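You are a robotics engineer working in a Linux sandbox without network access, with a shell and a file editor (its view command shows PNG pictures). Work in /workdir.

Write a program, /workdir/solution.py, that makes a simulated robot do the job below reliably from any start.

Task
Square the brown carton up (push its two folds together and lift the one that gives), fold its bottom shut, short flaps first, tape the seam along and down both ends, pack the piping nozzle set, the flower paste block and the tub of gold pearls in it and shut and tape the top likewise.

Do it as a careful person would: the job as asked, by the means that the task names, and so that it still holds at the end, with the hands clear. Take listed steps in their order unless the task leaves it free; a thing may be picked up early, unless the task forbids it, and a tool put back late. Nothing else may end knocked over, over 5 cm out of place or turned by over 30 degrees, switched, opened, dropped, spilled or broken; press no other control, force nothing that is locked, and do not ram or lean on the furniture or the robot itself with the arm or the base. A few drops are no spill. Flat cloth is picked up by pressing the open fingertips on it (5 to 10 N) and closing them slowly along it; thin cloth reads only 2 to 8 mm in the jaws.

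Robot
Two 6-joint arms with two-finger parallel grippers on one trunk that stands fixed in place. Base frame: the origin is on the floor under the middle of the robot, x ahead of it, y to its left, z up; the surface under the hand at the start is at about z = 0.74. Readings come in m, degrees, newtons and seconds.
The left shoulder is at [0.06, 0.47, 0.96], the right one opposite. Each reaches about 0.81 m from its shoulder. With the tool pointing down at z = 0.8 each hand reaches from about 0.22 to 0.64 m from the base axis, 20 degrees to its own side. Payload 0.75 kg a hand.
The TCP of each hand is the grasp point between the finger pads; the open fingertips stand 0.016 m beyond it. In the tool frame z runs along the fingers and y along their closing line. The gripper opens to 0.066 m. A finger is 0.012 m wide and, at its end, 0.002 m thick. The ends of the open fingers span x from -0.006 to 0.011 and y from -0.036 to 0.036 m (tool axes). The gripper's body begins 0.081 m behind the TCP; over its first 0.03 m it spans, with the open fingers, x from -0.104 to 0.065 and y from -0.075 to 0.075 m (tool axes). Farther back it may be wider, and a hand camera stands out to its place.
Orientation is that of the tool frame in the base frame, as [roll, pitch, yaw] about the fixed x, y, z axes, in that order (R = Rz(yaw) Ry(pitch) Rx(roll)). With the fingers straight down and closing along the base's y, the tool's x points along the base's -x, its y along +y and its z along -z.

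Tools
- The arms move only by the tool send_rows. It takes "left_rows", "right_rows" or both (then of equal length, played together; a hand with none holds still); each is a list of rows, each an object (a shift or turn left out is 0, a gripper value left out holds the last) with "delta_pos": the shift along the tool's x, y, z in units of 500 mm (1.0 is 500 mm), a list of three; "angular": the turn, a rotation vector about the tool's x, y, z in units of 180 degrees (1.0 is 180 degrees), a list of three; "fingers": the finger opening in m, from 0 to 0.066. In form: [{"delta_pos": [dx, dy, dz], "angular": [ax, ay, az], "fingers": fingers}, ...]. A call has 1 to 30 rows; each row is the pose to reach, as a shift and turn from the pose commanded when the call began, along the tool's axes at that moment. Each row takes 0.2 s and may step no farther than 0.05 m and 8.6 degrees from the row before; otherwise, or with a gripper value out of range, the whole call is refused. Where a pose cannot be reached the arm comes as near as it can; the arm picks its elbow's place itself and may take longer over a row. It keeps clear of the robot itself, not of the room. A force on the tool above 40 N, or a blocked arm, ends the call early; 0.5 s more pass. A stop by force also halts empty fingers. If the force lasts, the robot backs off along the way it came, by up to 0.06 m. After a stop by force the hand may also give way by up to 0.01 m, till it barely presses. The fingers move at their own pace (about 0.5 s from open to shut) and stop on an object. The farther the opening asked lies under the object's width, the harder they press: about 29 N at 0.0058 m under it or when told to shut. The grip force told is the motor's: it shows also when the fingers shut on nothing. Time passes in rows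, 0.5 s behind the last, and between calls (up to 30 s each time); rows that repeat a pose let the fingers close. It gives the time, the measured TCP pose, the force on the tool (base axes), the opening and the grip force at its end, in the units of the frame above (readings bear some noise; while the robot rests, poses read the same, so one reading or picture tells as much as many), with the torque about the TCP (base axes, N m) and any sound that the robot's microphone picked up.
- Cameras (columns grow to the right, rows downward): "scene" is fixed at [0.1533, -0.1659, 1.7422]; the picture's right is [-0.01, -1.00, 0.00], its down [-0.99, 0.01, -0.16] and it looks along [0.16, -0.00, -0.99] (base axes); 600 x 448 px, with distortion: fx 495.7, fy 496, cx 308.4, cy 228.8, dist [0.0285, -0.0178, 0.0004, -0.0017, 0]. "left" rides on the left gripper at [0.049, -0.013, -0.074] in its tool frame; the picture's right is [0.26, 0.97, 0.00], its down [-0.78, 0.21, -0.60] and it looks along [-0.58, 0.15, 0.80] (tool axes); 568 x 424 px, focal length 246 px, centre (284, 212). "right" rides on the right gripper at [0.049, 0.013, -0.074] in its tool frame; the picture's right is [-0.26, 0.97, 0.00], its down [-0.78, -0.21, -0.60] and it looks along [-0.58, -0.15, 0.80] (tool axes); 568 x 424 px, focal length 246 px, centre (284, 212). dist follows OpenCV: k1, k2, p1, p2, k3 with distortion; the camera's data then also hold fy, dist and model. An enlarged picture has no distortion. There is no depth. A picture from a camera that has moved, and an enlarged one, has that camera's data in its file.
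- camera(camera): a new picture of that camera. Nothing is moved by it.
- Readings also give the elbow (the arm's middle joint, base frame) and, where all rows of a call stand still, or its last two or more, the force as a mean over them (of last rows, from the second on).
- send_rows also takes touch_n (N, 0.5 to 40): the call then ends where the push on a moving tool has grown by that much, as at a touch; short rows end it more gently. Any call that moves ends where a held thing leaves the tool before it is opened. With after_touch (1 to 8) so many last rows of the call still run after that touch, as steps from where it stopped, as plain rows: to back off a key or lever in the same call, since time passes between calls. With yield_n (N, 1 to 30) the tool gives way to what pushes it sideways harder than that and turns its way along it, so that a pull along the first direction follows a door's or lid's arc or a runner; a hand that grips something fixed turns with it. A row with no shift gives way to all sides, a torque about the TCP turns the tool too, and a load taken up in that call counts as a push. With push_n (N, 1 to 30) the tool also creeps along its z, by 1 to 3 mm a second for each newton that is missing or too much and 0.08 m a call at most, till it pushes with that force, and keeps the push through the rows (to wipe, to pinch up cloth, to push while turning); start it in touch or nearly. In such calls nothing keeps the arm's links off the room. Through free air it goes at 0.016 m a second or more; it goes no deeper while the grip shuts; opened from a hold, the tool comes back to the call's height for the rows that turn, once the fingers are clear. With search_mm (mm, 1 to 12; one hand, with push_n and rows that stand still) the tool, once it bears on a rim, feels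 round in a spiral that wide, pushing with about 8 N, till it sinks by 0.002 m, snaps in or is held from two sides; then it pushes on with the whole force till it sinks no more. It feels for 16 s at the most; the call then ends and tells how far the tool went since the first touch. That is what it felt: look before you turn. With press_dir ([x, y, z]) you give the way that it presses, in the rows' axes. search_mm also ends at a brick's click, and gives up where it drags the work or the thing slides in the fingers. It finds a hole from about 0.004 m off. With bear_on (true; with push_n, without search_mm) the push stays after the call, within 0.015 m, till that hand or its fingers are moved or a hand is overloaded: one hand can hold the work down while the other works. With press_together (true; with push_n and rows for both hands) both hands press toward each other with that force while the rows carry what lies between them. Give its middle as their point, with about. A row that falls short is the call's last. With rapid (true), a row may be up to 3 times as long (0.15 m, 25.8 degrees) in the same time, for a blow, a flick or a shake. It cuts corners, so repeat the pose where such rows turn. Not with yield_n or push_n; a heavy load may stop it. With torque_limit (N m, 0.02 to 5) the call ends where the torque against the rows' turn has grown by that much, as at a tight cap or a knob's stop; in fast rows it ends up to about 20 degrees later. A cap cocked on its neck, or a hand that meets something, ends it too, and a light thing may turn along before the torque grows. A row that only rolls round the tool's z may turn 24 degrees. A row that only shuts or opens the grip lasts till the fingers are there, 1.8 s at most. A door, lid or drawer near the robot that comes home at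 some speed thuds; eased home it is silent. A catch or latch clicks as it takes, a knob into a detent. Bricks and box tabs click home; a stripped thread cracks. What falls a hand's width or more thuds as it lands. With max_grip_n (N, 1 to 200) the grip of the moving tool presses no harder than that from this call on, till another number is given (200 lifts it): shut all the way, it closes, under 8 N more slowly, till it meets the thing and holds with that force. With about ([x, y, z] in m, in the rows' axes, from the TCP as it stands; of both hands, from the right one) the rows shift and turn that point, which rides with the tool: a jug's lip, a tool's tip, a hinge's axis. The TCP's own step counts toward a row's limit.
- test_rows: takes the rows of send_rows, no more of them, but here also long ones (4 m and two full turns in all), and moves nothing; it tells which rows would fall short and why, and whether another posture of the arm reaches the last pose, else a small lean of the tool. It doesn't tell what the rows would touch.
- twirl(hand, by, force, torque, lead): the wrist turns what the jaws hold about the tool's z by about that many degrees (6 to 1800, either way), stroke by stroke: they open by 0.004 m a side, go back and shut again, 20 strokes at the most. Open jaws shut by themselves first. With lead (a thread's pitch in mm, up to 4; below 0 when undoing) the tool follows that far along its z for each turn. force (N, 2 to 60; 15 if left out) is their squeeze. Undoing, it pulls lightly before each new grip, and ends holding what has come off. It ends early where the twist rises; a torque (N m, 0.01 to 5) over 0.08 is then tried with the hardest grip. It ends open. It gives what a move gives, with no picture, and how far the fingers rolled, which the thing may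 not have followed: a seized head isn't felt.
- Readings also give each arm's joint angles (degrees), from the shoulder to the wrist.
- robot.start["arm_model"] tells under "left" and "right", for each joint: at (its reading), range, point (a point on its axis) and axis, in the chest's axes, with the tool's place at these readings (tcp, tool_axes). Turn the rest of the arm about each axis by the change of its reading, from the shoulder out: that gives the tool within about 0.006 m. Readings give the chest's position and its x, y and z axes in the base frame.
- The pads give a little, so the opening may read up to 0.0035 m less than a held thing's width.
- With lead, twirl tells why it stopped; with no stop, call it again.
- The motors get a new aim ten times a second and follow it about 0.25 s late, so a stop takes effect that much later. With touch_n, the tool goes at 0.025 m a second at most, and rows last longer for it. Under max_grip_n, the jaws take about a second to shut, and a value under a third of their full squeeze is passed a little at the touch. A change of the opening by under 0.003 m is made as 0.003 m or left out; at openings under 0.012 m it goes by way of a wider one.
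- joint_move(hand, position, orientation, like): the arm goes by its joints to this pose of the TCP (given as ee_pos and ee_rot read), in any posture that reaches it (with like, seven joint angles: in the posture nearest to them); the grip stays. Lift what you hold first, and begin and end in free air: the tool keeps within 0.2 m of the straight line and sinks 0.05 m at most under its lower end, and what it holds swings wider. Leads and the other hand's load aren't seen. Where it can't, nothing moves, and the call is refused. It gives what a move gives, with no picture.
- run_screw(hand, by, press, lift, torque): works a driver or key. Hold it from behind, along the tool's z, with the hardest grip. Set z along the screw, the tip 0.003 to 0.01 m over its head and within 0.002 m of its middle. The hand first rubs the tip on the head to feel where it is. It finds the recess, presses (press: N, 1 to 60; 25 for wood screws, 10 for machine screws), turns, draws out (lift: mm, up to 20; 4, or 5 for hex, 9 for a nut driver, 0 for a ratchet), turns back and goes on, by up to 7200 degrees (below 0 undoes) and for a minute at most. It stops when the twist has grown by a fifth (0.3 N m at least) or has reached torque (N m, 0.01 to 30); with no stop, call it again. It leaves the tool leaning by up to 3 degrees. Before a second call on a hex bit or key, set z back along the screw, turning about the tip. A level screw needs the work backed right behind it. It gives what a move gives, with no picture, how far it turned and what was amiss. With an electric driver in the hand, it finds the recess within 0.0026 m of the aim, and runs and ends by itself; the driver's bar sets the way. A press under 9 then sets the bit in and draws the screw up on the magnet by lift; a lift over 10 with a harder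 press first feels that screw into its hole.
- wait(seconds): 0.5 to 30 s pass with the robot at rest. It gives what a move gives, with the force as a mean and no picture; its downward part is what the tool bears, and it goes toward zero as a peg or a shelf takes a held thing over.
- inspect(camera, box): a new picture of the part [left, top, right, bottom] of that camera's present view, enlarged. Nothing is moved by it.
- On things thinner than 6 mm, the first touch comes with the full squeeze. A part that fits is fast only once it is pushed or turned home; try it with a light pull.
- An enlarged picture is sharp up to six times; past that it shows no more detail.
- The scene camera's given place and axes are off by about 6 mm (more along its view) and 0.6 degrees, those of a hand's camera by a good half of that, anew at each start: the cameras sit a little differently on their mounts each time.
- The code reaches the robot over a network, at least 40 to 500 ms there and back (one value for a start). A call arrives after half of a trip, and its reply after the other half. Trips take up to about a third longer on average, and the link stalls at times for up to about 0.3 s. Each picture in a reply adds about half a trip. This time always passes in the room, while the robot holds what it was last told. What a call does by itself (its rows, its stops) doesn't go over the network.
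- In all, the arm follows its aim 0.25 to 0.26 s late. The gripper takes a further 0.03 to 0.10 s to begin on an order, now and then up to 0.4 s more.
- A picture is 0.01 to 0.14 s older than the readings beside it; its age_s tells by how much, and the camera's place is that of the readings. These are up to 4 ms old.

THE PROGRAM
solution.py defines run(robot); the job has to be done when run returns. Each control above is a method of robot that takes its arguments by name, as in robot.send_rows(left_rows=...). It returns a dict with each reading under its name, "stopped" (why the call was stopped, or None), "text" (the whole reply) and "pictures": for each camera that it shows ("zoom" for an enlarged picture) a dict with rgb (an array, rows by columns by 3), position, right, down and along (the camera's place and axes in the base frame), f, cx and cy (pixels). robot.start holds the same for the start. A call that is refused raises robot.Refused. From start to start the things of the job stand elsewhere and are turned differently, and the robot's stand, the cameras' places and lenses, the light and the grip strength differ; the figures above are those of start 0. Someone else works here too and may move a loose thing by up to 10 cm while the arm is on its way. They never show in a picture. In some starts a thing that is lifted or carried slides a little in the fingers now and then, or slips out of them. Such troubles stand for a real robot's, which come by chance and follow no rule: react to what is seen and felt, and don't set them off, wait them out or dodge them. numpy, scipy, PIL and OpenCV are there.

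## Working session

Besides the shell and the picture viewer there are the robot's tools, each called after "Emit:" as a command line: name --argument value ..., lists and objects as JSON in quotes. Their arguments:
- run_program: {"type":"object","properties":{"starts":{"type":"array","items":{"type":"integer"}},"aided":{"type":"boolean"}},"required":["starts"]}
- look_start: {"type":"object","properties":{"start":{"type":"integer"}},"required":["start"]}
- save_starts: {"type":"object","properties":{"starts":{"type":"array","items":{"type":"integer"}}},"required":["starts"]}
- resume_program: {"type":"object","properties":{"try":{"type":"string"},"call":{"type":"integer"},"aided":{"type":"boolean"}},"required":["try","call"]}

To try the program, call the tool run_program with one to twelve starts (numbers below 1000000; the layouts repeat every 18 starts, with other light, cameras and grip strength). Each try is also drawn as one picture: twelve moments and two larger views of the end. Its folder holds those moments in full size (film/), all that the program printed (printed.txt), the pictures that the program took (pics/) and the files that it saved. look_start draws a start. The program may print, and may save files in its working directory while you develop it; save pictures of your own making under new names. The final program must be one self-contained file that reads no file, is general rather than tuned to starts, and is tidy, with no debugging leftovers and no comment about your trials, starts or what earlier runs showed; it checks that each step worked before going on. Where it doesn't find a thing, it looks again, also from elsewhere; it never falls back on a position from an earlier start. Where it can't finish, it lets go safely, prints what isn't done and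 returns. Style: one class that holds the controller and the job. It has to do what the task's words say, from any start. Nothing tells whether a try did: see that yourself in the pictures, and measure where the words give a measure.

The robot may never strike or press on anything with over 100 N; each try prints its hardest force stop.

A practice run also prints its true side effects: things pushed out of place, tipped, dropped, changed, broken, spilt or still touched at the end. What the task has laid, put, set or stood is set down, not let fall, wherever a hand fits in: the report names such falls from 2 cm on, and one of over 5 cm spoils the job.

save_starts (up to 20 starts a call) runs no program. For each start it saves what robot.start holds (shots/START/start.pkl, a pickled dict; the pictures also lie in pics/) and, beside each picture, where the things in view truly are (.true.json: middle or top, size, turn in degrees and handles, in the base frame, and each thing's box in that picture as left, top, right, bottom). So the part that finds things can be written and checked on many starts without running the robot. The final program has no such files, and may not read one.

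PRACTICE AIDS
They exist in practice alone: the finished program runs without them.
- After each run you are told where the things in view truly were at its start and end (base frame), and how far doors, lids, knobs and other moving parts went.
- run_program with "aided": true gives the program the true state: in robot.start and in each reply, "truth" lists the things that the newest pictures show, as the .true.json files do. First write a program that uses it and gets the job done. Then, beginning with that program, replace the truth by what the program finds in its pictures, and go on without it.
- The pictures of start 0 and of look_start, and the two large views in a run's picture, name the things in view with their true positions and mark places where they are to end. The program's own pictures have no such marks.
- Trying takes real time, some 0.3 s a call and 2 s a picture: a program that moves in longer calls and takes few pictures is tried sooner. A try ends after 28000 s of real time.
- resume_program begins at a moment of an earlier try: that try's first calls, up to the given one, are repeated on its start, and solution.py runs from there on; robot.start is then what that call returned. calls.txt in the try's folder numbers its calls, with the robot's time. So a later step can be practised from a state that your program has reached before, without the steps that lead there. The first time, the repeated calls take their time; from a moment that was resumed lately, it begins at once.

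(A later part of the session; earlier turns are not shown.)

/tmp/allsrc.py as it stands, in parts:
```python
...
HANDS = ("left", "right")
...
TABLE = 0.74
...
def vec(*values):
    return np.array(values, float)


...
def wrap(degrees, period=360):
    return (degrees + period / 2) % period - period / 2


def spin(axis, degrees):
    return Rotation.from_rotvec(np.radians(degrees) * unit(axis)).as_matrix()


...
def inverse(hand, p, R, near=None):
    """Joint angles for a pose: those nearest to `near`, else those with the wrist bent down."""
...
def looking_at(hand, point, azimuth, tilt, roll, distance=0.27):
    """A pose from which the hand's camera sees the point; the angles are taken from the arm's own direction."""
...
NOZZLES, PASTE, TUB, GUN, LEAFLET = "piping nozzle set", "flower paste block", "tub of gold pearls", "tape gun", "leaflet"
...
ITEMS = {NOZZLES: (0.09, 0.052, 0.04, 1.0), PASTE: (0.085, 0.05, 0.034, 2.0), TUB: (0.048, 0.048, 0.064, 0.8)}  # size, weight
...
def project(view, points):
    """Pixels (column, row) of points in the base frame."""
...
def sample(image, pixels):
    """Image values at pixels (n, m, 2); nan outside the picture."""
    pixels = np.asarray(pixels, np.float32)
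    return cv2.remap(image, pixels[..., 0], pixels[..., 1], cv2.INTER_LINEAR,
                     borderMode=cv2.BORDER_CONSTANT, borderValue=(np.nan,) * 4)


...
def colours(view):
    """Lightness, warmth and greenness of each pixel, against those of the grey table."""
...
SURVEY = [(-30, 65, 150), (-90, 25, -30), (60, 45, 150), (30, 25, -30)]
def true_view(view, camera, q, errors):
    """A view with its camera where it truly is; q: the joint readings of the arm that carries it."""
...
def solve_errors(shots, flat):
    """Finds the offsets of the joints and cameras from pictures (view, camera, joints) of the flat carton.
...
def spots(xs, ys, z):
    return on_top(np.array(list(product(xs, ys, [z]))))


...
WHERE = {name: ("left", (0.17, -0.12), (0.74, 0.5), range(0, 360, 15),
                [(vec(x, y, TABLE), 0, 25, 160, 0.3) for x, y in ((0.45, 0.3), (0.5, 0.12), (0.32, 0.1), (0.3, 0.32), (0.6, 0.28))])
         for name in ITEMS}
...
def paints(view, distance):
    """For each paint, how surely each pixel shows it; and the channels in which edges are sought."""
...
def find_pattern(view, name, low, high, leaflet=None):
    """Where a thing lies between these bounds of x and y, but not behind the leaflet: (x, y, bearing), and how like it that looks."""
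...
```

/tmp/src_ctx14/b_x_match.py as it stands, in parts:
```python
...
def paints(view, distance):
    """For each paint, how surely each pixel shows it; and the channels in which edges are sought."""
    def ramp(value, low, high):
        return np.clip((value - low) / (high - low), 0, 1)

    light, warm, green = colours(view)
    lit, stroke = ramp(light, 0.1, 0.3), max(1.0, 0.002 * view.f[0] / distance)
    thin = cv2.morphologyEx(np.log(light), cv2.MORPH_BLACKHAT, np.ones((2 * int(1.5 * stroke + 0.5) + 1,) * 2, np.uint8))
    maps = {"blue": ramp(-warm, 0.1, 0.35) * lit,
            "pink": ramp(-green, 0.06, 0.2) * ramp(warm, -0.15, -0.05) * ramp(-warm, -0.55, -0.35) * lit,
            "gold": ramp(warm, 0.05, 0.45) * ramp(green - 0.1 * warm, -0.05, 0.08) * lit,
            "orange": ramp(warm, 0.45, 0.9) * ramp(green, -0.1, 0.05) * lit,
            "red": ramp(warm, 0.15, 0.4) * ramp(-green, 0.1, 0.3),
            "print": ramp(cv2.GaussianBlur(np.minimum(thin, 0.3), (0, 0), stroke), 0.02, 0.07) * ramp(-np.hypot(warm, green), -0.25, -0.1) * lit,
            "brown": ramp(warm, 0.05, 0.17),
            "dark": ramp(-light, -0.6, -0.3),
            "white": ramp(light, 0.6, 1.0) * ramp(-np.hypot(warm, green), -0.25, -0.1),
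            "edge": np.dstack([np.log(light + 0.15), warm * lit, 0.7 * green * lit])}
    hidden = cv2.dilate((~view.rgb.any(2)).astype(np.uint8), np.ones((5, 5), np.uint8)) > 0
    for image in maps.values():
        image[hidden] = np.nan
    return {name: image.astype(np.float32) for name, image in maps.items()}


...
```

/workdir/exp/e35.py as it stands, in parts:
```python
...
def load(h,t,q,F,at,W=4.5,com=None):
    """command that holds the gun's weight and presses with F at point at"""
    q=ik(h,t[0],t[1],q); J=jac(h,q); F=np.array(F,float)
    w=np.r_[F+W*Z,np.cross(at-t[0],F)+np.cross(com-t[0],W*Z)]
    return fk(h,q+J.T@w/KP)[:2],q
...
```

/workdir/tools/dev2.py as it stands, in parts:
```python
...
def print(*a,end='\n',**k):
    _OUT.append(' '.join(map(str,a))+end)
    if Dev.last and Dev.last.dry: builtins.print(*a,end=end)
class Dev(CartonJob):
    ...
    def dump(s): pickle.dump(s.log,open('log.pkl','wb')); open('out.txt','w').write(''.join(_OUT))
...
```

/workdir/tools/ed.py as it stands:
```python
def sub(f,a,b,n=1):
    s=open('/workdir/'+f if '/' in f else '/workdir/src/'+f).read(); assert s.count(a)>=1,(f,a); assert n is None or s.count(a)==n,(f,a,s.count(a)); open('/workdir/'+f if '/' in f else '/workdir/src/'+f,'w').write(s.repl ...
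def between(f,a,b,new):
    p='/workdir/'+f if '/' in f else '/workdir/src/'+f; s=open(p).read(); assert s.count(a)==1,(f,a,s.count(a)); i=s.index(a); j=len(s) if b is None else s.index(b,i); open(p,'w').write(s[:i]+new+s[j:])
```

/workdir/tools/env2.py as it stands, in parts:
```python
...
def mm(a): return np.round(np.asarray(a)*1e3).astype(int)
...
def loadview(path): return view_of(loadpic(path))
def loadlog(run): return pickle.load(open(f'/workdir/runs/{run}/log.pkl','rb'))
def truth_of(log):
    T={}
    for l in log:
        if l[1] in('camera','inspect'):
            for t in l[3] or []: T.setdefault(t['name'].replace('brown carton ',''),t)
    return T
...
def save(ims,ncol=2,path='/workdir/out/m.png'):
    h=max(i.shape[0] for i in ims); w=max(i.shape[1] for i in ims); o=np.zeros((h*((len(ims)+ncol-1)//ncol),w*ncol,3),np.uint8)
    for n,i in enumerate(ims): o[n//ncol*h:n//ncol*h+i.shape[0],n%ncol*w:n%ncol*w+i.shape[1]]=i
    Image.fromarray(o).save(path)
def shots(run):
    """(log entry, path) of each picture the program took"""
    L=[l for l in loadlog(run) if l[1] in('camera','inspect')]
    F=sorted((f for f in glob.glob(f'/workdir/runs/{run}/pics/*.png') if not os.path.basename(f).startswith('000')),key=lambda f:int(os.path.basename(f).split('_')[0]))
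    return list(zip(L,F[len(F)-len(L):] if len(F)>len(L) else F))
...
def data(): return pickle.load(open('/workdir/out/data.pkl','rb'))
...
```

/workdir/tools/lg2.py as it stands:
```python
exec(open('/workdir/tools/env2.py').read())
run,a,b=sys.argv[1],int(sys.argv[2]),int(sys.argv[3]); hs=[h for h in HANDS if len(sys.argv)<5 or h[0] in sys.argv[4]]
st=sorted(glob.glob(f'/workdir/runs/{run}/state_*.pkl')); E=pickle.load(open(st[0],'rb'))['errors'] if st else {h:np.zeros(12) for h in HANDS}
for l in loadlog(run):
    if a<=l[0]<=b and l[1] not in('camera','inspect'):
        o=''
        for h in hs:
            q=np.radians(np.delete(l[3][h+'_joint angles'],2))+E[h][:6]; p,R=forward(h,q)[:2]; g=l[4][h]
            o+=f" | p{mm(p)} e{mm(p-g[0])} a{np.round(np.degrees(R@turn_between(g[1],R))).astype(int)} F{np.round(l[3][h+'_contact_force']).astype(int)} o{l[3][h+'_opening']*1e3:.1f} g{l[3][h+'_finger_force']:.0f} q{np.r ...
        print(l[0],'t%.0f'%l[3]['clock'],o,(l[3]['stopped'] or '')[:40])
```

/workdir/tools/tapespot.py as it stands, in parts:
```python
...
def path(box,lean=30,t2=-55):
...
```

```bash
cd /workdir; python3 tools/lg2.py 070_start17 99 114 | cut -c1-230; echo; python3 tools/lg2.py 062_start17 113 128 | cut -c1-230; diff <(sed -n '/def square(/,/def stand_up/p' /tmp/src_ctx14/f_square.py) <(sed -n '/def square(/,/def stand_up/p' src/f_square.py)
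```

```text
99 t200  | p[338  85 761] e[-1  0 -3] a[0 0 0] F[-4  3  2] o0.0 g16 q[ 42  36 113  87  31 -39] | p[ 302 -301  769] e[-20 -14  -3] a[-1  0  3] F[2 1 3] o66.0 g0 q[ 28  16 137  27  24   3] 
100 t201  | p[339  83 759] e[ 0 -1 -1] a[0 0 0] F[-3  2  2] o0.0 g16 q[ 42  37 112  87  31 -39] | p[ 303 -301  766] e[-20 -14  -3] a[-1  0  3] F[2 0 2] o66.0 g0 q[ 28  17 137  27  24   2] 
101 t202  | p[339  84 755] e[-1 -1 -1] a[0 0 0] F[-2  2  3] o0.0 g17 q[ 42  37 112  88  31 -40] | p[ 302 -302  762] e[-21 -15  -3] a[-1  0  3] F[1 1 2] o66.0 g0 q[ 28  17 137  28  23   1] 
102 t203  | p[339  84 751] e[-1 -1 -2] a[0 0 0] F[-3  2  3] o0.0 g16 q[ 42  38 112  88  31 -41] | p[ 303 -302  761] e[-20 -14   0] a[-1  0  3] F[-4 -5 26] o66.0 g0 q[ 28  17 137  28  23   1] 
103 t204  | p[340  83 750] e[ 0 -2  1] a[0 0 0] F[-2  3  6] o0.0 g16 q[ 42  38 112  90  31 -43] | p[ 304 -302  761] e[-19 -15   0] a[-1  0  3] F[-4 -4 26] o66.0 g0 q[ 27  17 137  29  23   1] 
104 t204  | p[341  83 750] e[ 2 -2  5] a[0 0 0] F[-8 10 16] o0.0 g16 q[ 41  38 112  90  32 -43] | p[ 303 -303  761] e[-20 -15   0] a[-1  0  3] F[-3 -4 23] o66.0 g0 q[ 27  17 137  29  23   1] 
105 t206  | p[340  83 750] e[ 1  0 -1] a[0 0 0] F[0 1 4] o0.0 g16 q[ 42  38 112  89  31 -42] | p[ 303 -303  761] e[-20 -15   0] a[-1  0  3] F[-4 -4 25] o65.7 g0 q[ 27  17 137  29  22   1] 
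106 t207  | p[340  83 750] e[1 0 0] a[0 0 0] F[0 1 3] o0.0 g16 q[ 42  38 112  89  31 -42] | p[ 304 -304  770] e[-19 -14  -1] a[-1  0  3] F[ 3  1 -5] o66.0 g0 q[ 27  16 137  27  24   2] 
107 t208  | p[340  83 750] e[1 0 0] a[0 0 0] F[0 1 2] o0.0 g17 q[ 42  38 112  89  31 -42] | p[ 305 -297  772] e[-18 -13   0] a[-1  0  3] F[-1 -1 -1] o66.0 g0 q[ 28  16 137  26  25   4] 
108 t209  | p[340  83 750] e[1 0 0] a[0 0 0] F[0 1 2] o0.0 g16 q[ 42  38 112  89  31 -42] | p[ 304 -292  768] e[-20 -13  -3] a[-1  0  3] F[-4 -2  2] o66.0 g0 q[ 29  17 136  26  24   5] 
109 t210  | p[340  83 750] e[1 0 0] a[0 0 0] F[0 0 2] o0.0 g16 q[ 42  38 112  89  31 -42] | p[ 303 -288  768] e[-20 -15  -5] a[-1  1  3] F[-1 -1 -2] o66.0 g0 q[ 30  17 135  26  25   7] 
110 t211  | p[340  83 750] e[1 0 0] a[0 0 0] F[-1  0  1] o0.0 g16 q[ 42  38 112  89  31 -42] | p[ 303 -282  769] e[-21 -15  -6] a[-1  1  3] F[-2  0 -3] o66.0 g0 q[ 31  17 135  25  25   8] 
111 t211  | p[340  83 750] e[1 0 0] a[0 0 0] F[-1  0  1] o0.0 g16 q[ 42  38 112  89  31 -42] | p[ 303 -277  771] e[-21 -15  -5] a[-1  0  3] F[-3 -2 -1] o66.0 g0 q[ 32  17 134  24  25  10] 
112 t212  | p[340  83 750] e[1 0 0] a[0 0 0] F[0 0 3] o0.0 g16 q[ 42  38 112  89  31 -42] | p[ 304 -272  772] e[-20 -15  -4] a[-1  0  3] F[-3 -3  2] o66.0 g0 q[ 33  17 134  24  25  10] 
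113 t214  | p[330  75 752] e[-9 -8  1] a[ 0  0 -1] F[-1  1  0] o0.0 g17 q[ 43  38 112  89  31 -42] | p[ 301 -270  771] e[-23  -9  -4] a[-1  0  3] F[ 4  3 -3] o66.0 g0 q[ 33  17 134  26  25   9] 
114 t217  | p[329  67 756] e[-10 -16   6] a[-1  0 -2] F[ 3 -1 -4] o0.0 g16 q[ 44  38 111  90  32 -42] | p[ 301 -237  852] e[-24   0   0] a[0 0 3] F[ 0  0 -4] o66.0 g0 q[ 38   5 128  17  39  25] 

113 t220  | p[332  85 762] e[ 1  0 -1] a[0 0 0] F[-1  2  3] o0.0 g16 q[ 43  35 115  93  29 -43] | p[ 328 -287  772] e[-1  0  0] a[0 0 0] F[1 0 3] o65.7 g0 q[ 27  18 132  26  27   5] 
114 t221  | p[331  86 759] e[ 0  0 -1] a[0 0 0] F[-3  2  3] o0.0 g16 q[ 43  36 115  94  29 -44] | p[ 327 -287  767] e[-1  0 -1] a[0 0 0] F[1 0 3] o65.7 g0 q[ 27  19 132  27  26   4] 
115 t222  | p[330  87 755] e[-1  1 -2] a[0 0 0] F[-3  3  3] o0.0 g16 q[ 43  36 115  94  30 -44] | p[ 327 -288  764] e[-2 -1 -1] a[0 0 0] F[-1  1  2] o65.7 g0 q[ 27  20 132  27  25   3] 
116 t223  | p[331  86 752] e[0 0 0] a[0 0 0] F[-2  2  3] o0.0 g16 q[ 43  37 115  95  30 -45] | p[ 327 -288  762] e[-2 -1  0] a[0 0 0] F[-3 -3 12] o66.0 g0 q[ 27  20 132  27  25   3] 
117 t224  | p[331  86 750] e[1 0 1] a[0 0 0] F[-5  6 10] o0.0 g17 q[ 43  37 115  96  30 -46] | p[ 328 -288  762] e[ 0 -1  4] a[ 0  0 -1] F[-8 -7 27] o66.0 g0 q[ 27  20 132  28  25   3] 
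118 t224  | p[332  85 750] e[1 0 4] a[0 0 0] F[-7 12 16] o0.0 g16 q[ 43  37 115  96  30 -46] | p[ 328 -288  762] e[ 0 -1  4] a[ 0  0 -1] F[-6 -7 26] o66.0 g0 q[ 27  20 132  29  25   3] 
119 t226  | p[332  85 750] e[1 0 0] a[0 0 0] F[ 1 -3  1] o0.0 g16 q[ 43  37 115  95  29 -45] | p[ 327 -289  762] e[-1 -1  4] a[ 0  1 -1] F[-8 -7 32] o65.7 g0 q[ 27  20 132  29  25   3] 
120 t227  | p[331  86 750] e[1 1 0] a[1 0 0] F[1 0 1] o0.0 g17 q[ 43  37 115  95  29 -45] | p[ 326 -288  771] e[-2  0  0] a[0 1 0] F[ 4  1 -4] o65.7 g0 q[ 27  18 132  27  27   4] 
121 t228  | p[332  86 751] e[1 0 1] a[0 0 0] F[ 2 -1  0] o0.0 g17 q[ 43  37 115  95  29 -45] | p[ 328 -282  772] e[-1  0  1] a[0 0 0] F[-4 -2  3] o65.7 g0 q[ 28  19 131  27  27   5] 
122 t229  | p[331  85 751] e[0 0 1] a[0 0 0] F[ 1 -1  1] o0.0 g16 q[ 43  37 115  95  29 -45] | p[ 327 -276  769] e[-1  0 -1] a[0 1 0] F[-3 -2  1] o65.7 g0 q[ 29  19 130  26  27   6] 
123 t230  | p[331  85 751] e[0 0 1] a[0 0 0] F[ 2 -2 -1] o0.0 g17 q[ 43  37 115  95  29 -45] | p[ 328 -271  770] e[-1  0 -2] a[0 0 0] F[-3 -2  2] o65.7 g0 q[ 30  20 130  26  27   7] 
124 t230  | p[331  85 751] e[0 0 1] a[0 0 0] F[ 1 -2  0] o0.0 g17 q[ 43  37 115  95  29 -45] | p[ 328 -266  771] e[ 0 -1 -1] a[0 0 0] F[-3 -3  1] o66.0 g0 q[ 31  20 129  26  27   8] 
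125 t231  | p[331  85 751] e[1 0 1] a[1 0 0] F[ 2 -2  0] o0.0 g16 q[ 43  37 115  95  29 -45] | p[ 328 -261  771] e[ 0 -1 -2] a[0 0 0] F[-4 -2  1] o66.0 g0 q[ 31  20 129  25  27  10] 
126 t232  | p[331  85 751] e[1 0 1] a[1 0 0] F[ 0 -1 -1] o0.0 g16 q[ 43  37 115  95  29 -45] | p[ 329 -256  772] e[ 1 -1  0] a[0 0 0] F[-2 -3  2] o66.0 g0 q[ 32  20 128  24  27  11] 
127 t233  | p[331  85 751] e[0 0 1] a[0 0 0] F[2 4 0] o0.0 g17 q[ 43  37 115  96  29 -45] | p[ 327 -256  771] e[-1  3  0] a[0 0 0] F[ 3 -2  0] o66.0 g1 q[ 32  20 128  25  27  10] 
128 t237  | p[328  83 753] e[-3 -3  3] a[0 0 0] F[ 1  7 -1] o0.0 g17 q[ 43  37 115  95  30 -45] | p[ 331 -233  850] e[2 1 1] a[1 0 0] F[ 0 -8 -3] o66.0 g0 q[ 35   9 123  17  40  24] 
50,51c50,57
<         self.go_through([pushing(angle, 4) for angle in np.linspace(max(45, shear + 8), 102, 7)], step=0.014, firm=True)
<         self.go(right=lifter(104, u - 4 * Z), left=stop(0, down=0), step=0.01)
---
>         angles = np.linspace(max(45, shear + 8), 102, 7)
>         self.go_through([pushing(angle, 4) for angle in angles[:4]], step=0.014, firm=True)
>         # The fingertip may have stayed on top of the fold, into which it must not be forced.
>         perch = np.clip(self.pose("right")[0][2] - self.want["right"].p[2] - 0.003, 0, 0.009)
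>         floor += perch
>         self.go_through([pushing(angle, 4) for angle in angles[4:]], step=0.014, firm=True)
>         self.show("perch %.1f" % (perch * 1e3), 0)
>         self.go(right=lifter(104, u - 4 * Z, up=perch), left=stop(0, down=0), step=0.01)
53c59,60
<         self.go(right=[lifter(angle, 0.5 * u - 4 * Z) for angle in (112, 120, 128)] + [lifter(136, -6 * Z)], step=0.012)
---
>         self.go(right=[lifter(angle, 0.5 * u - 4 * Z, up=np.interp(angle, (104, 136), (perch, 0.008))) for angle in (112, 120, 128)]
>                 + [lifter(136, -6 * Z, up=0.008)], step=0.012)
55c62,64
<         self.go(right=[lifter(angle, gap=up / 2, up=up) for angle, up in ((125, 0.004), (110, 0.008), (95, 0.015), (85, 0.04), (85, 0.08))], step=0.015)
---
>         self.show("bent", 0)
>         self.go(right=[lifter(angle, gap=up / 2, up=up + perch / 2)
>                        for angle, up in ((125, 0.006), (110, 0.009), (95, 0.015), (85, 0.04), (85, 0.08))], step=0.015)/workdir/tools/lg2.py:3: DeprecationWarning: Pickle, copy, and deepcopy support will be removed from itertools in Python 3.14.
  st=sorted(glob.glob(f'/workdir/runs/{run}/state_*.pkl')); E=pickle.load(open(st[0],'rb'))['errors'] if st else {h:np.zeros(12) for h in HANDS}
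/workdir/tools/lg2.py:3: DeprecationWarning: Pickle, copy, and deepcopy support will be removed from itertools in Python 3.14.
  st=sorted(glob.glob(f'/workdir/runs/{run}/state_*.pkl')); E=pickle.load(open(st[0],'rb'))['errors'] if st else {h:np.zeros(12) for h in HANDS}
```

```bash
cd /workdir; cat > /tmp/a.py <<'E'
exec(open('/workdir/tools/env2.py').read())
for l in loadlog('070_start17'):
    if 26<l[0]<32 and l[1]=='send_rows': print(l[0],{k:v for k,v in l[3].items() if 'left' not in k and 'chest' not in k})
E
python3 /tmp/a.py 2>/dev/null; python3 tools/lg2.py 070_start17 26 33 r 2>/dev/null| cut -c1-200; grep -l "out of reach" runs/0[5-7]*/out.txt | wc -l; grep -o "!.* hand out of reach.\{60\}" runs/0[5-7]*/out.txt | cut -c1-200 | head -20; cat runs/070_start31/out.txt | cut -c1-250; cat runs/070_start138/out.txt | cut -c1-250
```

```text
29 {'stopped': None, 'clock': 77.2, 'right_ee_pos': [0.4349, -0.5725, 0.9895], 'right_ee_rot': [-172.7, -20.3, -19.7], 'right_contact_force': [0.2, -0.5, 2.0], 'right_wrist_torque': [0.0, 0.18, 0.06], 'right_opening': 0.066, 'right_finger_force': 0.1, 'right_joint angles': [-18.9, -5.2, 0.0, 112.4, 8.8, 52.7, 175.3], 'right_elbow': [0.0899, -0.4798, 1.2639], 'right hand out of reach, approached as far as the arm can': 'row 25 (row 25: joint 6 at its end (1 is at the shoulder); short by 0.005 m and 3.0 degrees)', "right joints allow a turn about the tool's z of": [0.0, -350.0]}
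29 t77  | p[ 445 -578  992] e[-5 -4  1] a[-1  0  3] F[0 0 2] o66.0 g0 q[-19  -5 113  10  49 174] 
9
runs/061_start14/out.txt:!right hand out of reach, approached as far as the arm can: row 20 (row 20: joint 6 at its end (1 is at the sho !right hand out of reach, approached as far as the arm can: row
runs/061_start17/out.txt:!right hand out of reach, approached as far as the arm can: row 25 (row 25: joint 6 
runs/061_start2/out.txt:!left hand out of reach, approached as far as the arm can: row 1 (row 1: the arm ca
runs/062_start17/out.txt:!right hand out of reach, approached as far as the arm can: row 25 (row 25: joint 6 
runs/062_start4/out.txt:!right hand out of reach, approached as far as the arm can: row 14 (row 14: joint 5 
runs/062_start4/out.txt:!right hand out of reach, approached as far as the arm can: row 6 (row 6: joint 5 at its end (1 is at the shoul !right hand out of reach, approached as far as the arm can: row 
runs/062_start4/out.txt:!left hand out of reach, approached as far as the arm can: row 6 (row 6: the arm is
runs/062_start4/out.txt:!right hand out of reach, approached as far as the arm can: row 9 (row 9: joint 5 at its end (1 is at the shoul !right hand out of reach, approached as far as the arm can: row 
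runs/062_start4/out.txt:!right hand out of reach, approached as far as the arm can: row 19 (row 19: joint 5 
runs/070_start17/out.txt:!right hand out of reach, approached as far as the arm can: row 25 (row 25: joint 6 
runs/070_start31/out.txt:!right hand out of reach, approached as far as the arm can: row 8 (row 8: joint 6 at its end (1 is at the shoul !right hand out of reach, approached as far as the arm can: row
vh0.42 vh0.68 vh0.42 vh0.72 34 cal [ 2.  6. -0.]
38 seek leaf [ 3 16 -1] 1.8
!right hand out of reach, approached as far as the arm can: row 8 (row 8: joint 6 at its end (1 is at the shoul !right hand out of reach, approached as far as the arm can: row 6 (row 6: joint 6 at its end (1 is at the shoul !right hand out of reach, 
51 seek pipi [2 6 0] 1.6
63 seek flow [ 13   0 -12] 1.2
seek: the flower paste block is not seen
80 seek flow [ 45 -18 -15] 1.0
seek: the flower paste block is not seen
FAIL Setback('the flower paste block is not seen') ['attempt:1101', 'seek:2117', 'seek:1210', 'expect:2162', 'expect:1031']
vh0.66 vh0.66 28 cal [-8.  0. -1.]
30 seek leaf [-7 11  0] 1.6
32 seek tape [-5  2  1] 1.8
34 seek pipi [-12  -3  -1] 2.2
36 seek flow [-9  0  0] 2.3
40 seek tub  [-6 -2  0] 2.5
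43 hover flow [-9 -1 -1] 2.5
54 seek pipi [-12  -3  -1] 2.2
park: the piping nozzle set is out of reach
61 seek pipi [-12  -2  -1] 2.2
park: the piping nozzle set is out of reach
68 seek pipi [-12  -2  -1] 2.3
park: the piping nozzle set is out of reach
75 seek pipi [-12  -2  -1] 2.2
park: the piping nozzle set is out of reach
FAIL Setback('the piping nozzle set is out of reach') ['hover:2121', 'hover:1217', 'above:1243', '<lambda>:1284', 'grasps:1279']
```

```bash
cd /workdir; cat > /tmp/a.py <<'E'
exec(open('/workdir/tools/env2.py').read())
for s in range(18):
    T={}
    for f in glob.glob(f'/workdir/shots/{s}/pics/*.true.json')+glob.glob(f'/workdir/shots/{s}/*.true.json'):
        d=json.load(open(f))
        for t in (d if isinstance(d,list) else d.get('things',[])): T[t['name']]=t
    print(s,*[(n[:4],tuple(mm(T[n]['centre'][:2])),round(T[n]['yaw'])) for n in (NOZZLES,PASTE,TUB,'red tape gun') if n in T])
for h in HANDS:
    for a in SURVEY: print(h,a,np.round(np.degrees(inverse(h,*looking_at(h,vec(.39,-.15,.745),*a)[:2]))))
for n in (NOZZLES,GUN,LEAFLET):
    h=WHERE[n][0]
    for s in WHERE[n][4]: print(n,s[0],np.round(np.degrees(inverse(h,*looking_at(h,*s)[:2]))))
E
python3 /tmp/a.py 2>&1 | sed 's/np.int64//g'
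```

```text
0 ('pipi', ((276), (102)), 77) ('flow', ((350), (75)), -90) ('tub ', ((445), (55)), -90) ('red ', ((345), (-545)), 10)
1 ('pipi', ((277), (89)), -81) ('flow', ((379), (150)), -91) ('tub ', ((520), (115)), -116) ('red ', ((387), (-444)), 2)
2 ('pipi', ((297), (88)), -96) ('flow', ((410), (108)), 78) ('tub ', ((509), (83)), -73) ('red ', ((406), (-515)), 4)
3 ('pipi', ((320), (71)), -23) ('flow', ((437), (96)), -63) ('tub ', ((553), (106)), -63) ('red ', ((427), (-450)), 13)
4 ('pipi', ((286), (167)), 114) ('flow', ((398), (140)), -172) ('tub ', ((491), (114)), -91) ('red ', ((415), (-482)), -2)
5 ('pipi', ((230), (166)), -111) ('flow', ((336), (212)), -60) ('tub ', ((445), (155)), -90)
6 ('pipi', ((331), (64)), 118) ('flow', ((442), (145)), -42) ('tub ', ((561), (100)), -102) ('red ', ((456), (-496)), 16)
7 ('pipi', ((406), (11)), 168) ('flow', ((519), (45)), -83) ('tub ', ((600), (86)), -97) ('red ', ((502), (-554)), 14)
8 ('pipi', ((239), (158)), -105) ('flow', ((346), (152)), 69) ('tub ', ((466), (174)), -113) ('red ', ((335), (-440)), 1)
9 ('pipi', ((283), (86)), -71) ('flow', ((405), (45)), -61) ('tub ', ((494), (50)), -99) ('red ', ((393), (-547)), 13)
10 ('pipi', ((284), (248)), 39) ('flow', ((398), (242)), -127) ('tub ', ((494), (216)), -70) ('red ', ((389), (-362)), 20)
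11 ('pipi', ((239), (66)), -116) ('flow', ((366), (84)), 67) ('tub ', ((445), (105)), -90) ('red ', ((345), (-495)), 10)
12 ('pipi', ((243), (197)), -85) ('flow', ((334), (194)), -75) ('tub ', ((435), (198)), -106) ('red ', ((349), (-373)), 22)
13 ('pipi', ((354), (29)), -83) ('flow', ((439), (5)), -93) ('tub ', ((525), (2)), -73) ('red ', ((429), (-577)), 14)
14 ('pipi', ((286), (131)), -15) ('flow', ((407), (136)), 154) ('tub ', ((513), (115)), -90) ('red ', ((374), (-508)), 23)
15 ('pipi', ((338), (259)), -52) ('flow', ((457), (253)), 19) ('tub ', ((557), (218)), -65) ('red ', ((421), (-368)), 25)
16 ('pipi', ((307), (209)), 14) ('flow', ((420), (137)), 74) ('tub ', ((502), (130)), -94)
17 ('pipi', ((230), (92)), -169) ('flow', ((350), (125)), -90) ('tub ', ((445), (105)), -90) ('red ', ((345), (-495)), 10)
left (-30, 65, 150) [ 40.  44.  71.  79.  47. 108.]
left (-90, 25, -30) [ 43.  33.  73.  24.  84. -84.]
left (60, 45, 150) [ 75.  38.  71. -48.  65. -58.]
left (30, 25, -30) [ 80.  35.  69. -21.  60.  86.]
right (-30, 65, 150) [  6.  15. 124.  89.  57.  75.]
right (-90, 25, -30) [ 15.  21.  92.  22.  81. -96.]
right (60, 45, 150) [ 66.   6. 123. -55.  58. -34.]
right (30, 25, -30) [ 74.   7. 113. -28.  50. 106.]
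piping nozzle set [0.45 0.3  0.74] [  12.    9.  107.    7.   40. -176.]
piping nozzle set [0.5  0.12 0.74] [  30.   31.   72.    4.   52. -170.]
piping nozzle set [0.32 0.1  0.74] [  44.   13.  101.    7.   42. -174.]
piping nozzle set [0.3  0.32 0.74] [ 14. -16. 136.  12.  37. 174.]
piping nozzle set [0.6  0.28 0.74] [  11.   31.   72.    4.   52. -170.]
tape gun [ 0.42 -0.48  0.74] [-18.  -4. 112.   9.  49. 178.]
tape gun [ 0.42 -0.34  0.74] [  4.  -1. 108.   9.  49. 180.]
tape gun [ 0.45 -0.6   0.74] [ -33.    4.  101.    8.   50. -178.]
leaflet [ 0.64 -0.15  0.85] [ 11.   1.  96.  34.  29. 160.]
leaflet [ 0.64 -0.28  0.85] [ -3.  -8. 106.  39.  30. 154.]
leaflet [ 0.64 -0.02  0.85] [ 23.  14.  78.  26.  31. 170.]
```

```bash
cd /workdir; cat > /tmp/a.py <<'E'
exec(open('/workdir/tools/env2.py').read())
S=shots('070_start31'); ims=[]
for l,f in S:
    if 44<l[0]<66 and l[2]['camera']=='left':
        v=loadview(f); o=[]
        for n in ITEMS:
            p,q=find_pattern(v,n,*WHERE[n][1:3]); o.append((n[:4],mm(p[:2]).tolist(),round(p[2]),round(q,2)))
        print(l[0],mm(v.p),o); ims.append(v.rgb)
save(ims[:6],3)
E
python3 /tmp/a.py 2>&1 | sed 's/np.float64//g'
```

```text
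47 [ 520  388 1018] [('pipi', [366, 36], 252, np.float32(1.3)), ('flow', [501, -1], 91, np.float32(1.08)), ('tub ', [556, -63], -4, np.float32(1.81))]
49 [ 579  192 1019] [('pipi', [333, 31], 285, np.float32(1.42)), ('flow', [428, 51], 192, np.float32(1.17)), ('tub ', [530, -13], -3, np.float32(1.43))]
51 [ 423  137 1018] [('pipi', [360, 34], 289, np.float32(1.58)), ('flow', [431, 34], 358, np.float32(1.29)), ('tub ', [282, 269], 1, np.float32(0.36))]
53 [ 518  387 1022] [('pipi', [366, 35], 252, np.float32(1.29)), ('flow', [501, -2], 91, np.float32(1.05)), ('tub ', [555, -63], 0, np.float32(1.79))]
55 [ 579  189 1016] [('pipi', [344, 12], 289, np.float32(1.48)), ('flow', [428, 51], 187, np.float32(1.22)), ('tub ', [530, -13], 2, np.float32(1.44))]
57 [ 424  136 1020] [('pipi', [360, 33], 288, np.float32(1.55)), ('flow', [432, 34], 360, np.float32(1.28)), ('tub ', [282, 270], -1, np.float32(0.39))]
60 [ 380  395 1020] [('pipi', [387, -5], 288, np.float32(1.4)), ('flow', [463, -20], 91, np.float32(1.36)), ('tub ', [545, 28], -11, np.float32(1.2))]
63 [ 643  376 1020] [('pipi', [345, 41], 215, np.float32(1.34)), ('flow', [444, -85], 263, np.float32(1.21)), ('tub ', [702, -125], 2, np.float32(1.16))]
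```

View /workdir/out/m.png

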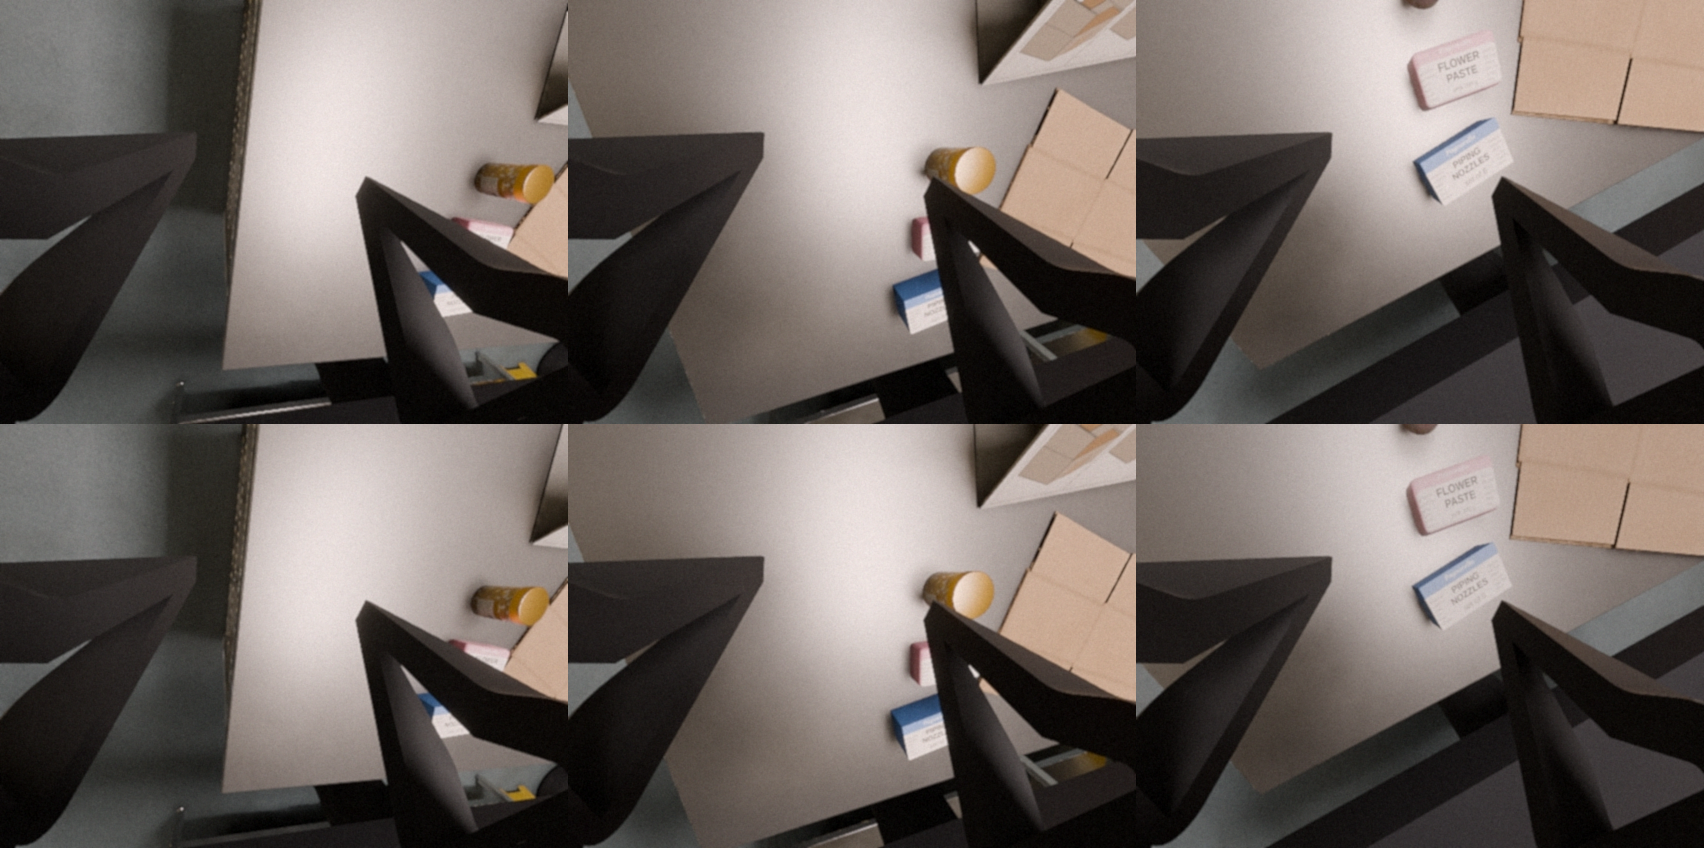

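```bash
cd /workdir; cat >> tools/env2.py <<'E'

def qof(l,h): return np.radians(np.delete(l[4][h+'_joint angles'],2))
def calib(run):
    """the run's calibration, from its state or worked out again"""
    st=sorted(glob.glob(f'/workdir/runs/{run}/state_*.pkl'))
    if st: return pickle.load(open(st[0],'rb'))['errors']
    f=f'/workdir/runs/{run}/E.pkl'
    if not os.path.exists(f):
        S=shots(run); want={h:[inverse(h,*looking_at(h,vec(.39,-.15,.745),*a)[:2]) for a in SURVEY] for h in HANDS}; sh=[]
        for h in HANDS:
            for q in want[h]:
                l,p=min(((l,p) for l,p in S if l[2]['camera']==h and l[0]<40),key=lambda x:np.abs(qof(x[0],h)-q).sum()); sh.append((loadview(p),h,qof(l,h)))
        t=truth_of(loadlog(run)); t=t.get('brown carton'); flat=np.r_[t['centre'][:2],wrap(t['yaw']+180)]
        pickle.dump(solve_errors(sh,flat)[0],open(f,'wb'))
    return pickle.load(open(f,'rb'))
def tview(run,l,p):
    c=l[2]['camera']; return true_view(loadview(p),c,None if c=='scene' else qof(l,c),calib(run)[c])
E
cat > /tmp/a.py <<'E'
import warnings; warnings.simplefilter('ignore')
exec(open('/workdir/tools/env2.py').read())
run='070_start31'; S=shots(run); ims=[]
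for l,f in S:
    if l[0] in(51,60):
        v=tview(run,l,f); o=[]
        for n in ITEMS:
            p,q=find_pattern(v,n,*WHERE[n][1:3]); o.append((n[:4],mm(p[:2]).tolist(),round(p[2]),round(float(q),2)))
        print(l[0],mm(v.p),o)
        M=paints(v,0.28); li,w,g=colours(v); c=np.round(project(v,vec(.44,.01,.774))).astype(int); print(c)
        cr=lambda a:cv2.resize(np.pad(a,[(80,80),(80,80)]+[(0,0)]*(a.ndim-2))[c[1]:c[1]+160,c[0]:c[0]+160],None,fx=2.5,fy=2.5,interpolation=cv2.INTER_CUBIC)
        gr=lambda a:np.dstack([np.clip(np.nan_to_num(cr(a))*255,0,255).astype(np.uint8)]*3)
        ims+=[cr(v.rgb),gr(M['pink']),gr(-g*5),gr(M['print'])]
save(ims,4)
E
python3 /tmp/a.py 2>&1 | sed 's/np.float64//g'
```

```text
51 [ 417  129 1017] [('pipi', [356, 35], 277, 1.63), ('flow', [432, 37], 355, 1.3), ('tub ', [302, 280], -18, 0.37)]
[325  68]
60 [ 379  388 1018] [('pipi', [367, 69], 6, 1.48), ('flow', [430, 18], 84, 1.38), ('tub ', [511, 58], 1, 1.05)]
[535  90]
```

View /workdir/out/m.png

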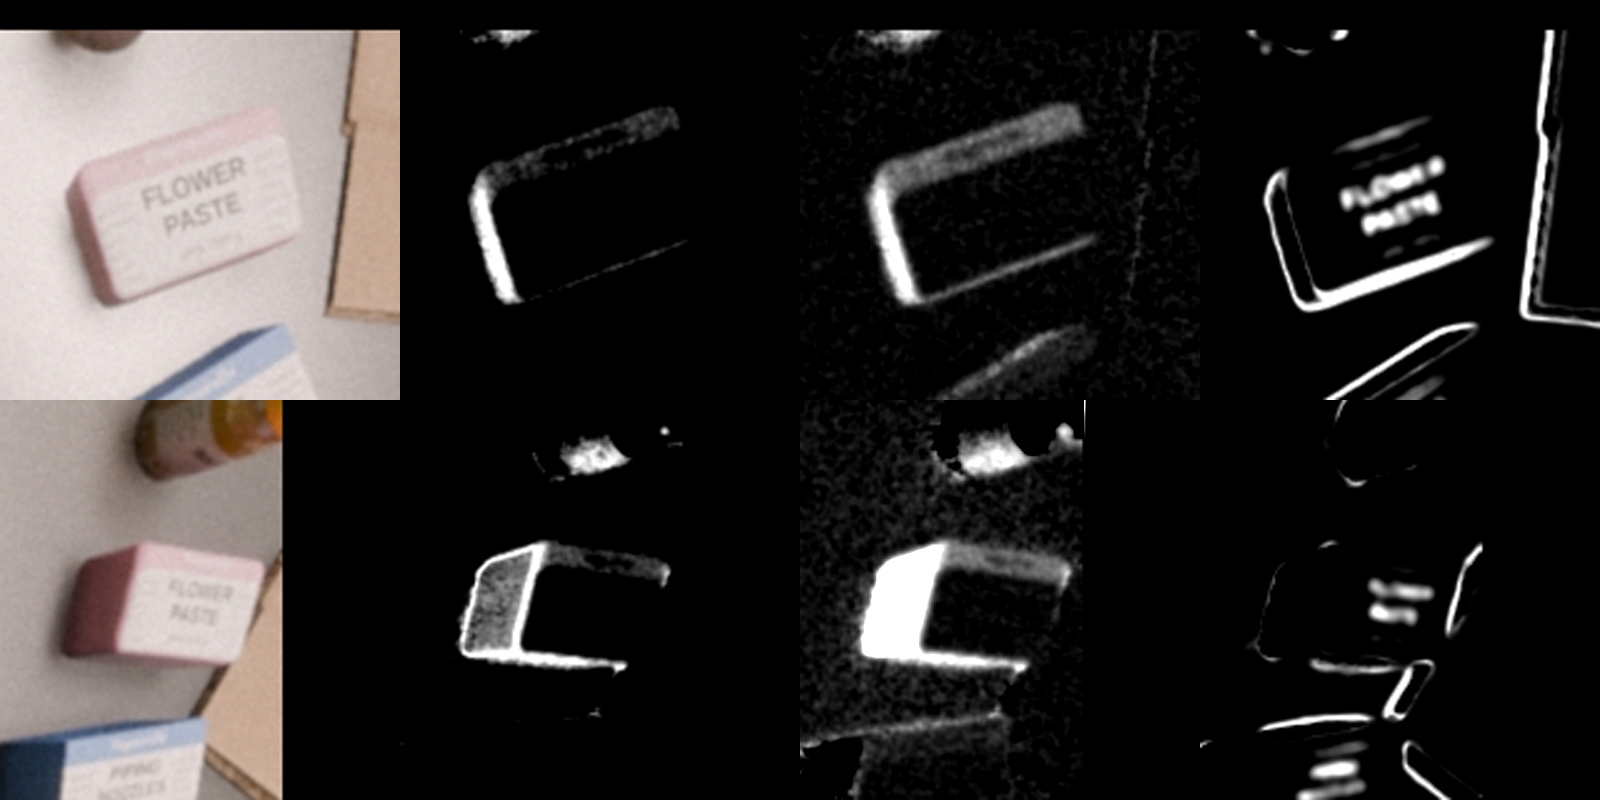

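```bash
cd /workdir; ls tools out | tr '\n' ' '; cat > /tmp/a.py <<'E'
import warnings; warnings.simplefilter('ignore')
exec(open('/workdir/tools/env2.py').read())
D=data(); print(len(D),D[0].keys()); import collections; print(collections.Counter((d['cam'],d.get('kind')) for d in D))
print(os.listdir('/workdir/shots/100'),os.listdir('/workdir/shots/100/pics') if os.path.exists('/workdir/shots/100/pics') else '')
E
python3 /tmp/a.py; grep -l "find_pattern" tools/*.py
```

```text
out: a.png data.pkl m.png starts0.png starts1.png  tools: base0.py body.py boxchk.py bx.py cal_noscene.py calall.py calchk.py calv.py calw.py cams.py clr.py d.sh dev.py dev2.py drift.py dry.py dry2.py e.sh ed.py env.py env2.py frontf.py gunpics.py gunset.py harn.py hh.py jfit.py kin.py last.sh lay.py lc.py lg.py lg2.py lw.py mk.py mk2.py mkdata.py mont.py o.sh packopt.py packopt2.py patchk.py reach.py rollchk.py share.py share2.py spot2.py spotopt.py sqlog.py st.py tapespot.py tc.py tp.py vis.py 203 dict_keys(['run', 'file', 'cam', 'q', 'E', 'truth', 'seen'])
Counter({('scene', None): 78, ('right', None): 63, ('left', None): 62})
['start.pkl', 'pics'] ['000_scene.png', '000_left.json', '000_left.png', '000_scene.json', '000_scene.true.json', '000_right.true.json', '000_right.png', '000_left.true.json', '000_right.json']
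tools/patchk.py
```

```bash
cd /workdir; cat > tools/pinkchk.py <<'E'
import warnings; warnings.simplefilter('ignore')
exec(open('/workdir/tools/env2.py').read())
import re
f='/workdir/out/pink.pkl'
if not os.path.exists(f):
    D=[]
    for s in list(range(18))+list(range(100,200)):
        for cam in('left','scene'):
            p=f'/workdir/shots/{s}/pics/000_{cam}.png'; d=json.load(open(p.replace('.png','.true.json'))); T={t['name']:t for t in (d if isinstance(d,list) else d['things'])}
            if PASTE in T:
                v=loadview(p); c=project(v,vec(*T[PASTE]['centre']))
                if cam=='left' and 40<c[0]<528 and 30<c[1]<150 or cam=='scene' and s%3==0: D.append((f'{s}{cam[0]}',p,None,None,T[PASTE]))
    for r in sorted(glob.glob('/workdir/runs/06[0-9]_*')+glob.glob('/workdir/runs/070_*')):
        run=os.path.basename(r)
        if not os.path.exists(r+'/out.txt'): continue
        ns=[int(x) for x in re.findall(r'(\d+) (?:hover|seek) flow',open(r+'/out.txt').read())]
        if run=='070_start31': ns=[51,57,60]
        for l,p in shots(run):
            T={t['name']:t for t in l[3] or []}
            if l[0] in ns and PASTE in T:
                c=l[2]['camera']; D.append((run[:3]+'_'+run[9:]+c[0]+str(l[0]),p,(c,None if c=='scene' else qof(l,c)),calib(run)[c],T[PASTE]))
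    pickle.dump(D,open(f,'wb'))
D=pickle.load(open(f,'rb')); bad=[]; Q=[]
for n,p,cq,E,t in D:
    v=loadview(p); v=true_view(v,*cq,E) if cq else v; c=vec(*t['centre'])
    x,q=find_pattern(v,PASTE,c[:2]-0.07,c[:2]+0.07); e=mm(x[:2]-c[:2]); a=wrap(x[2]-t['yaw'],180)
    li,w,g=colours(v); R=spin(Z,x[2]); px=project(v,(vec(*x[:2],TABLE)+spots(np.linspace(-.036,.036,7),(.017,.022),.034)[:,0]@R.T)[None])
    Q.append((n,float(q),abs(a),np.linalg.norm(e),np.nanmedian(sample(-g.astype(np.float32),px)),np.nanmedian(sample(v.rgb.mean(2).astype(np.float32),px))))
print(len(Q),'q pct',np.percentile([q[1] for q in Q],[0,5,10,25,50]).round(2))
for q in sorted(Q,key=lambda q:q[1])[:14]+[q for q in Q if q[2]>10]: print('%s q%.2f a%.0f e%.0f g%.3f L%.0f'%q)
G=np.array([q[4:] for q in Q if q[2]<10])
for lo in range(80,240,20): k=(G[:,1]>lo)&(G[:,1]<=lo+20); print(lo,k.sum(),np.percentile(G[k,0],[0,25,50,100]).round(3) if k.any() else '')
E
time python3 tools/pinkchk.py
```

```text
190 q pct [0.71 1.33 1.56 1.97 2.27]
135s q0.71 a60 e58 g0.013 L154
117s q0.89 a45 e73 g0.061 L93
168s q1.03 a7 e14 g0.092 L172
172l q1.07 a1 e4 g0.081 L230
102l q1.12 a3 e15 g0.079 L234
154l q1.20 a2 e9 g0.080 L127
118l q1.24 a1 e16 g0.095 L231
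132s q1.24 a2 e33 g0.189 L136
070_31l57 q1.28 a88 e32 g0.102 L141
070_31l51 q1.30 a88 e33 g0.107 L155
6s q1.36 a4 e9 g0.150 L124
070_31l60 q1.38 a3 e16 g0.144 L125
177s q1.40 a0 e5 g0.087 L134
129s q1.42 a3 e24 g0.054 L97
105s q1.46 a82 e43 g0.126 L85
117s q0.89 a45 e73 g0.061 L93
135s q0.71 a60 e58 g0.013 L154
061_2l38 q1.48 a10 e4 g0.284 L185
070_31l51 q1.30 a88 e33 g0.107 L155
070_31l57 q1.28 a88 e32 g0.102 L141
80 5 [0.054 0.231 0.264 0.429]
100 2 [0.257 0.279 0.301 0.345]
120 8 [0.08  0.128 0.147 0.272]
140 5 [0.238 0.238 0.257 0.339]
160 14 [0.092 0.173 0.205 0.28 ]
180 71 [0.104 0.168 0.19  0.266]
200 56 [0.117 0.14  0.166 0.239]
220 18 [0.079 0.112 0.132 0.185]
real	0m56.954s
user	1m19.723s
sys	0m3.359s
```

```bash
cd /workdir; cat > /tmp/e.py <<'E'
exec(open('/workdir/tools/ed.py').read())
sub('b_x_match.py','''    maps = {"blue": ramp(-warm, 0.1, 0.35) * lit,
            "pink": ramp(-green, 0.06, 0.2) *''','''    faded = np.interp(cv2.GaussianBlur(view.rgb, (0, 0), 0.7).mean(2), (170, 205, 230), (1, 1.4, 2.2))   # bright colours look pale
    maps = {"blue": ramp(-warm * faded, 0.1, 0.35) * lit,
            "pink": ramp(-green * faded, 0.06, 0.2) *''')
E
python3 /tmp/e.py; python3 tools/pinkchk.py | head -22
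```

```text
190 q pct [0.84 1.45 1.91 2.26 2.52]
135s q0.84 a7 e10 g0.034 L160
117s q0.85 a43 e69 g0.058 L95
132s q1.23 a2 e70 g0.125 L131
177s q1.34 a4 e5 g0.107 L127
129s q1.34 a2 e23 g0.052 L100
070_31l60 q1.35 a2 e53 g0.105 L113
168s q1.36 a7 e14 g0.087 L178
6s q1.37 a4 e9 g0.153 L123
070_31l57 q1.38 a2 e11 g0.086 L187
105s q1.44 a82 e43 g0.126 L84
070_31l51 q1.47 a1 e11 g0.083 L201
061_2l38 q1.48 a10 e5 g0.282 L185
183s q1.49 a0 e47 g0.183 L66
171s q1.55 a2 e13 g0.315 L79
105s q1.44 a82 e43 g0.126 L84
117s q0.85 a43 e69 g0.058 L95
80 1 [0.052 0.052 0.052 0.052]
100 3 [0.105 0.182 0.259 0.345]
120 3 [0.107 0.116 0.125 0.153]
140 3 [0.238 0.238 0.238 0.346]
160 14 [0.034 0.161 0.214 0.291]
```

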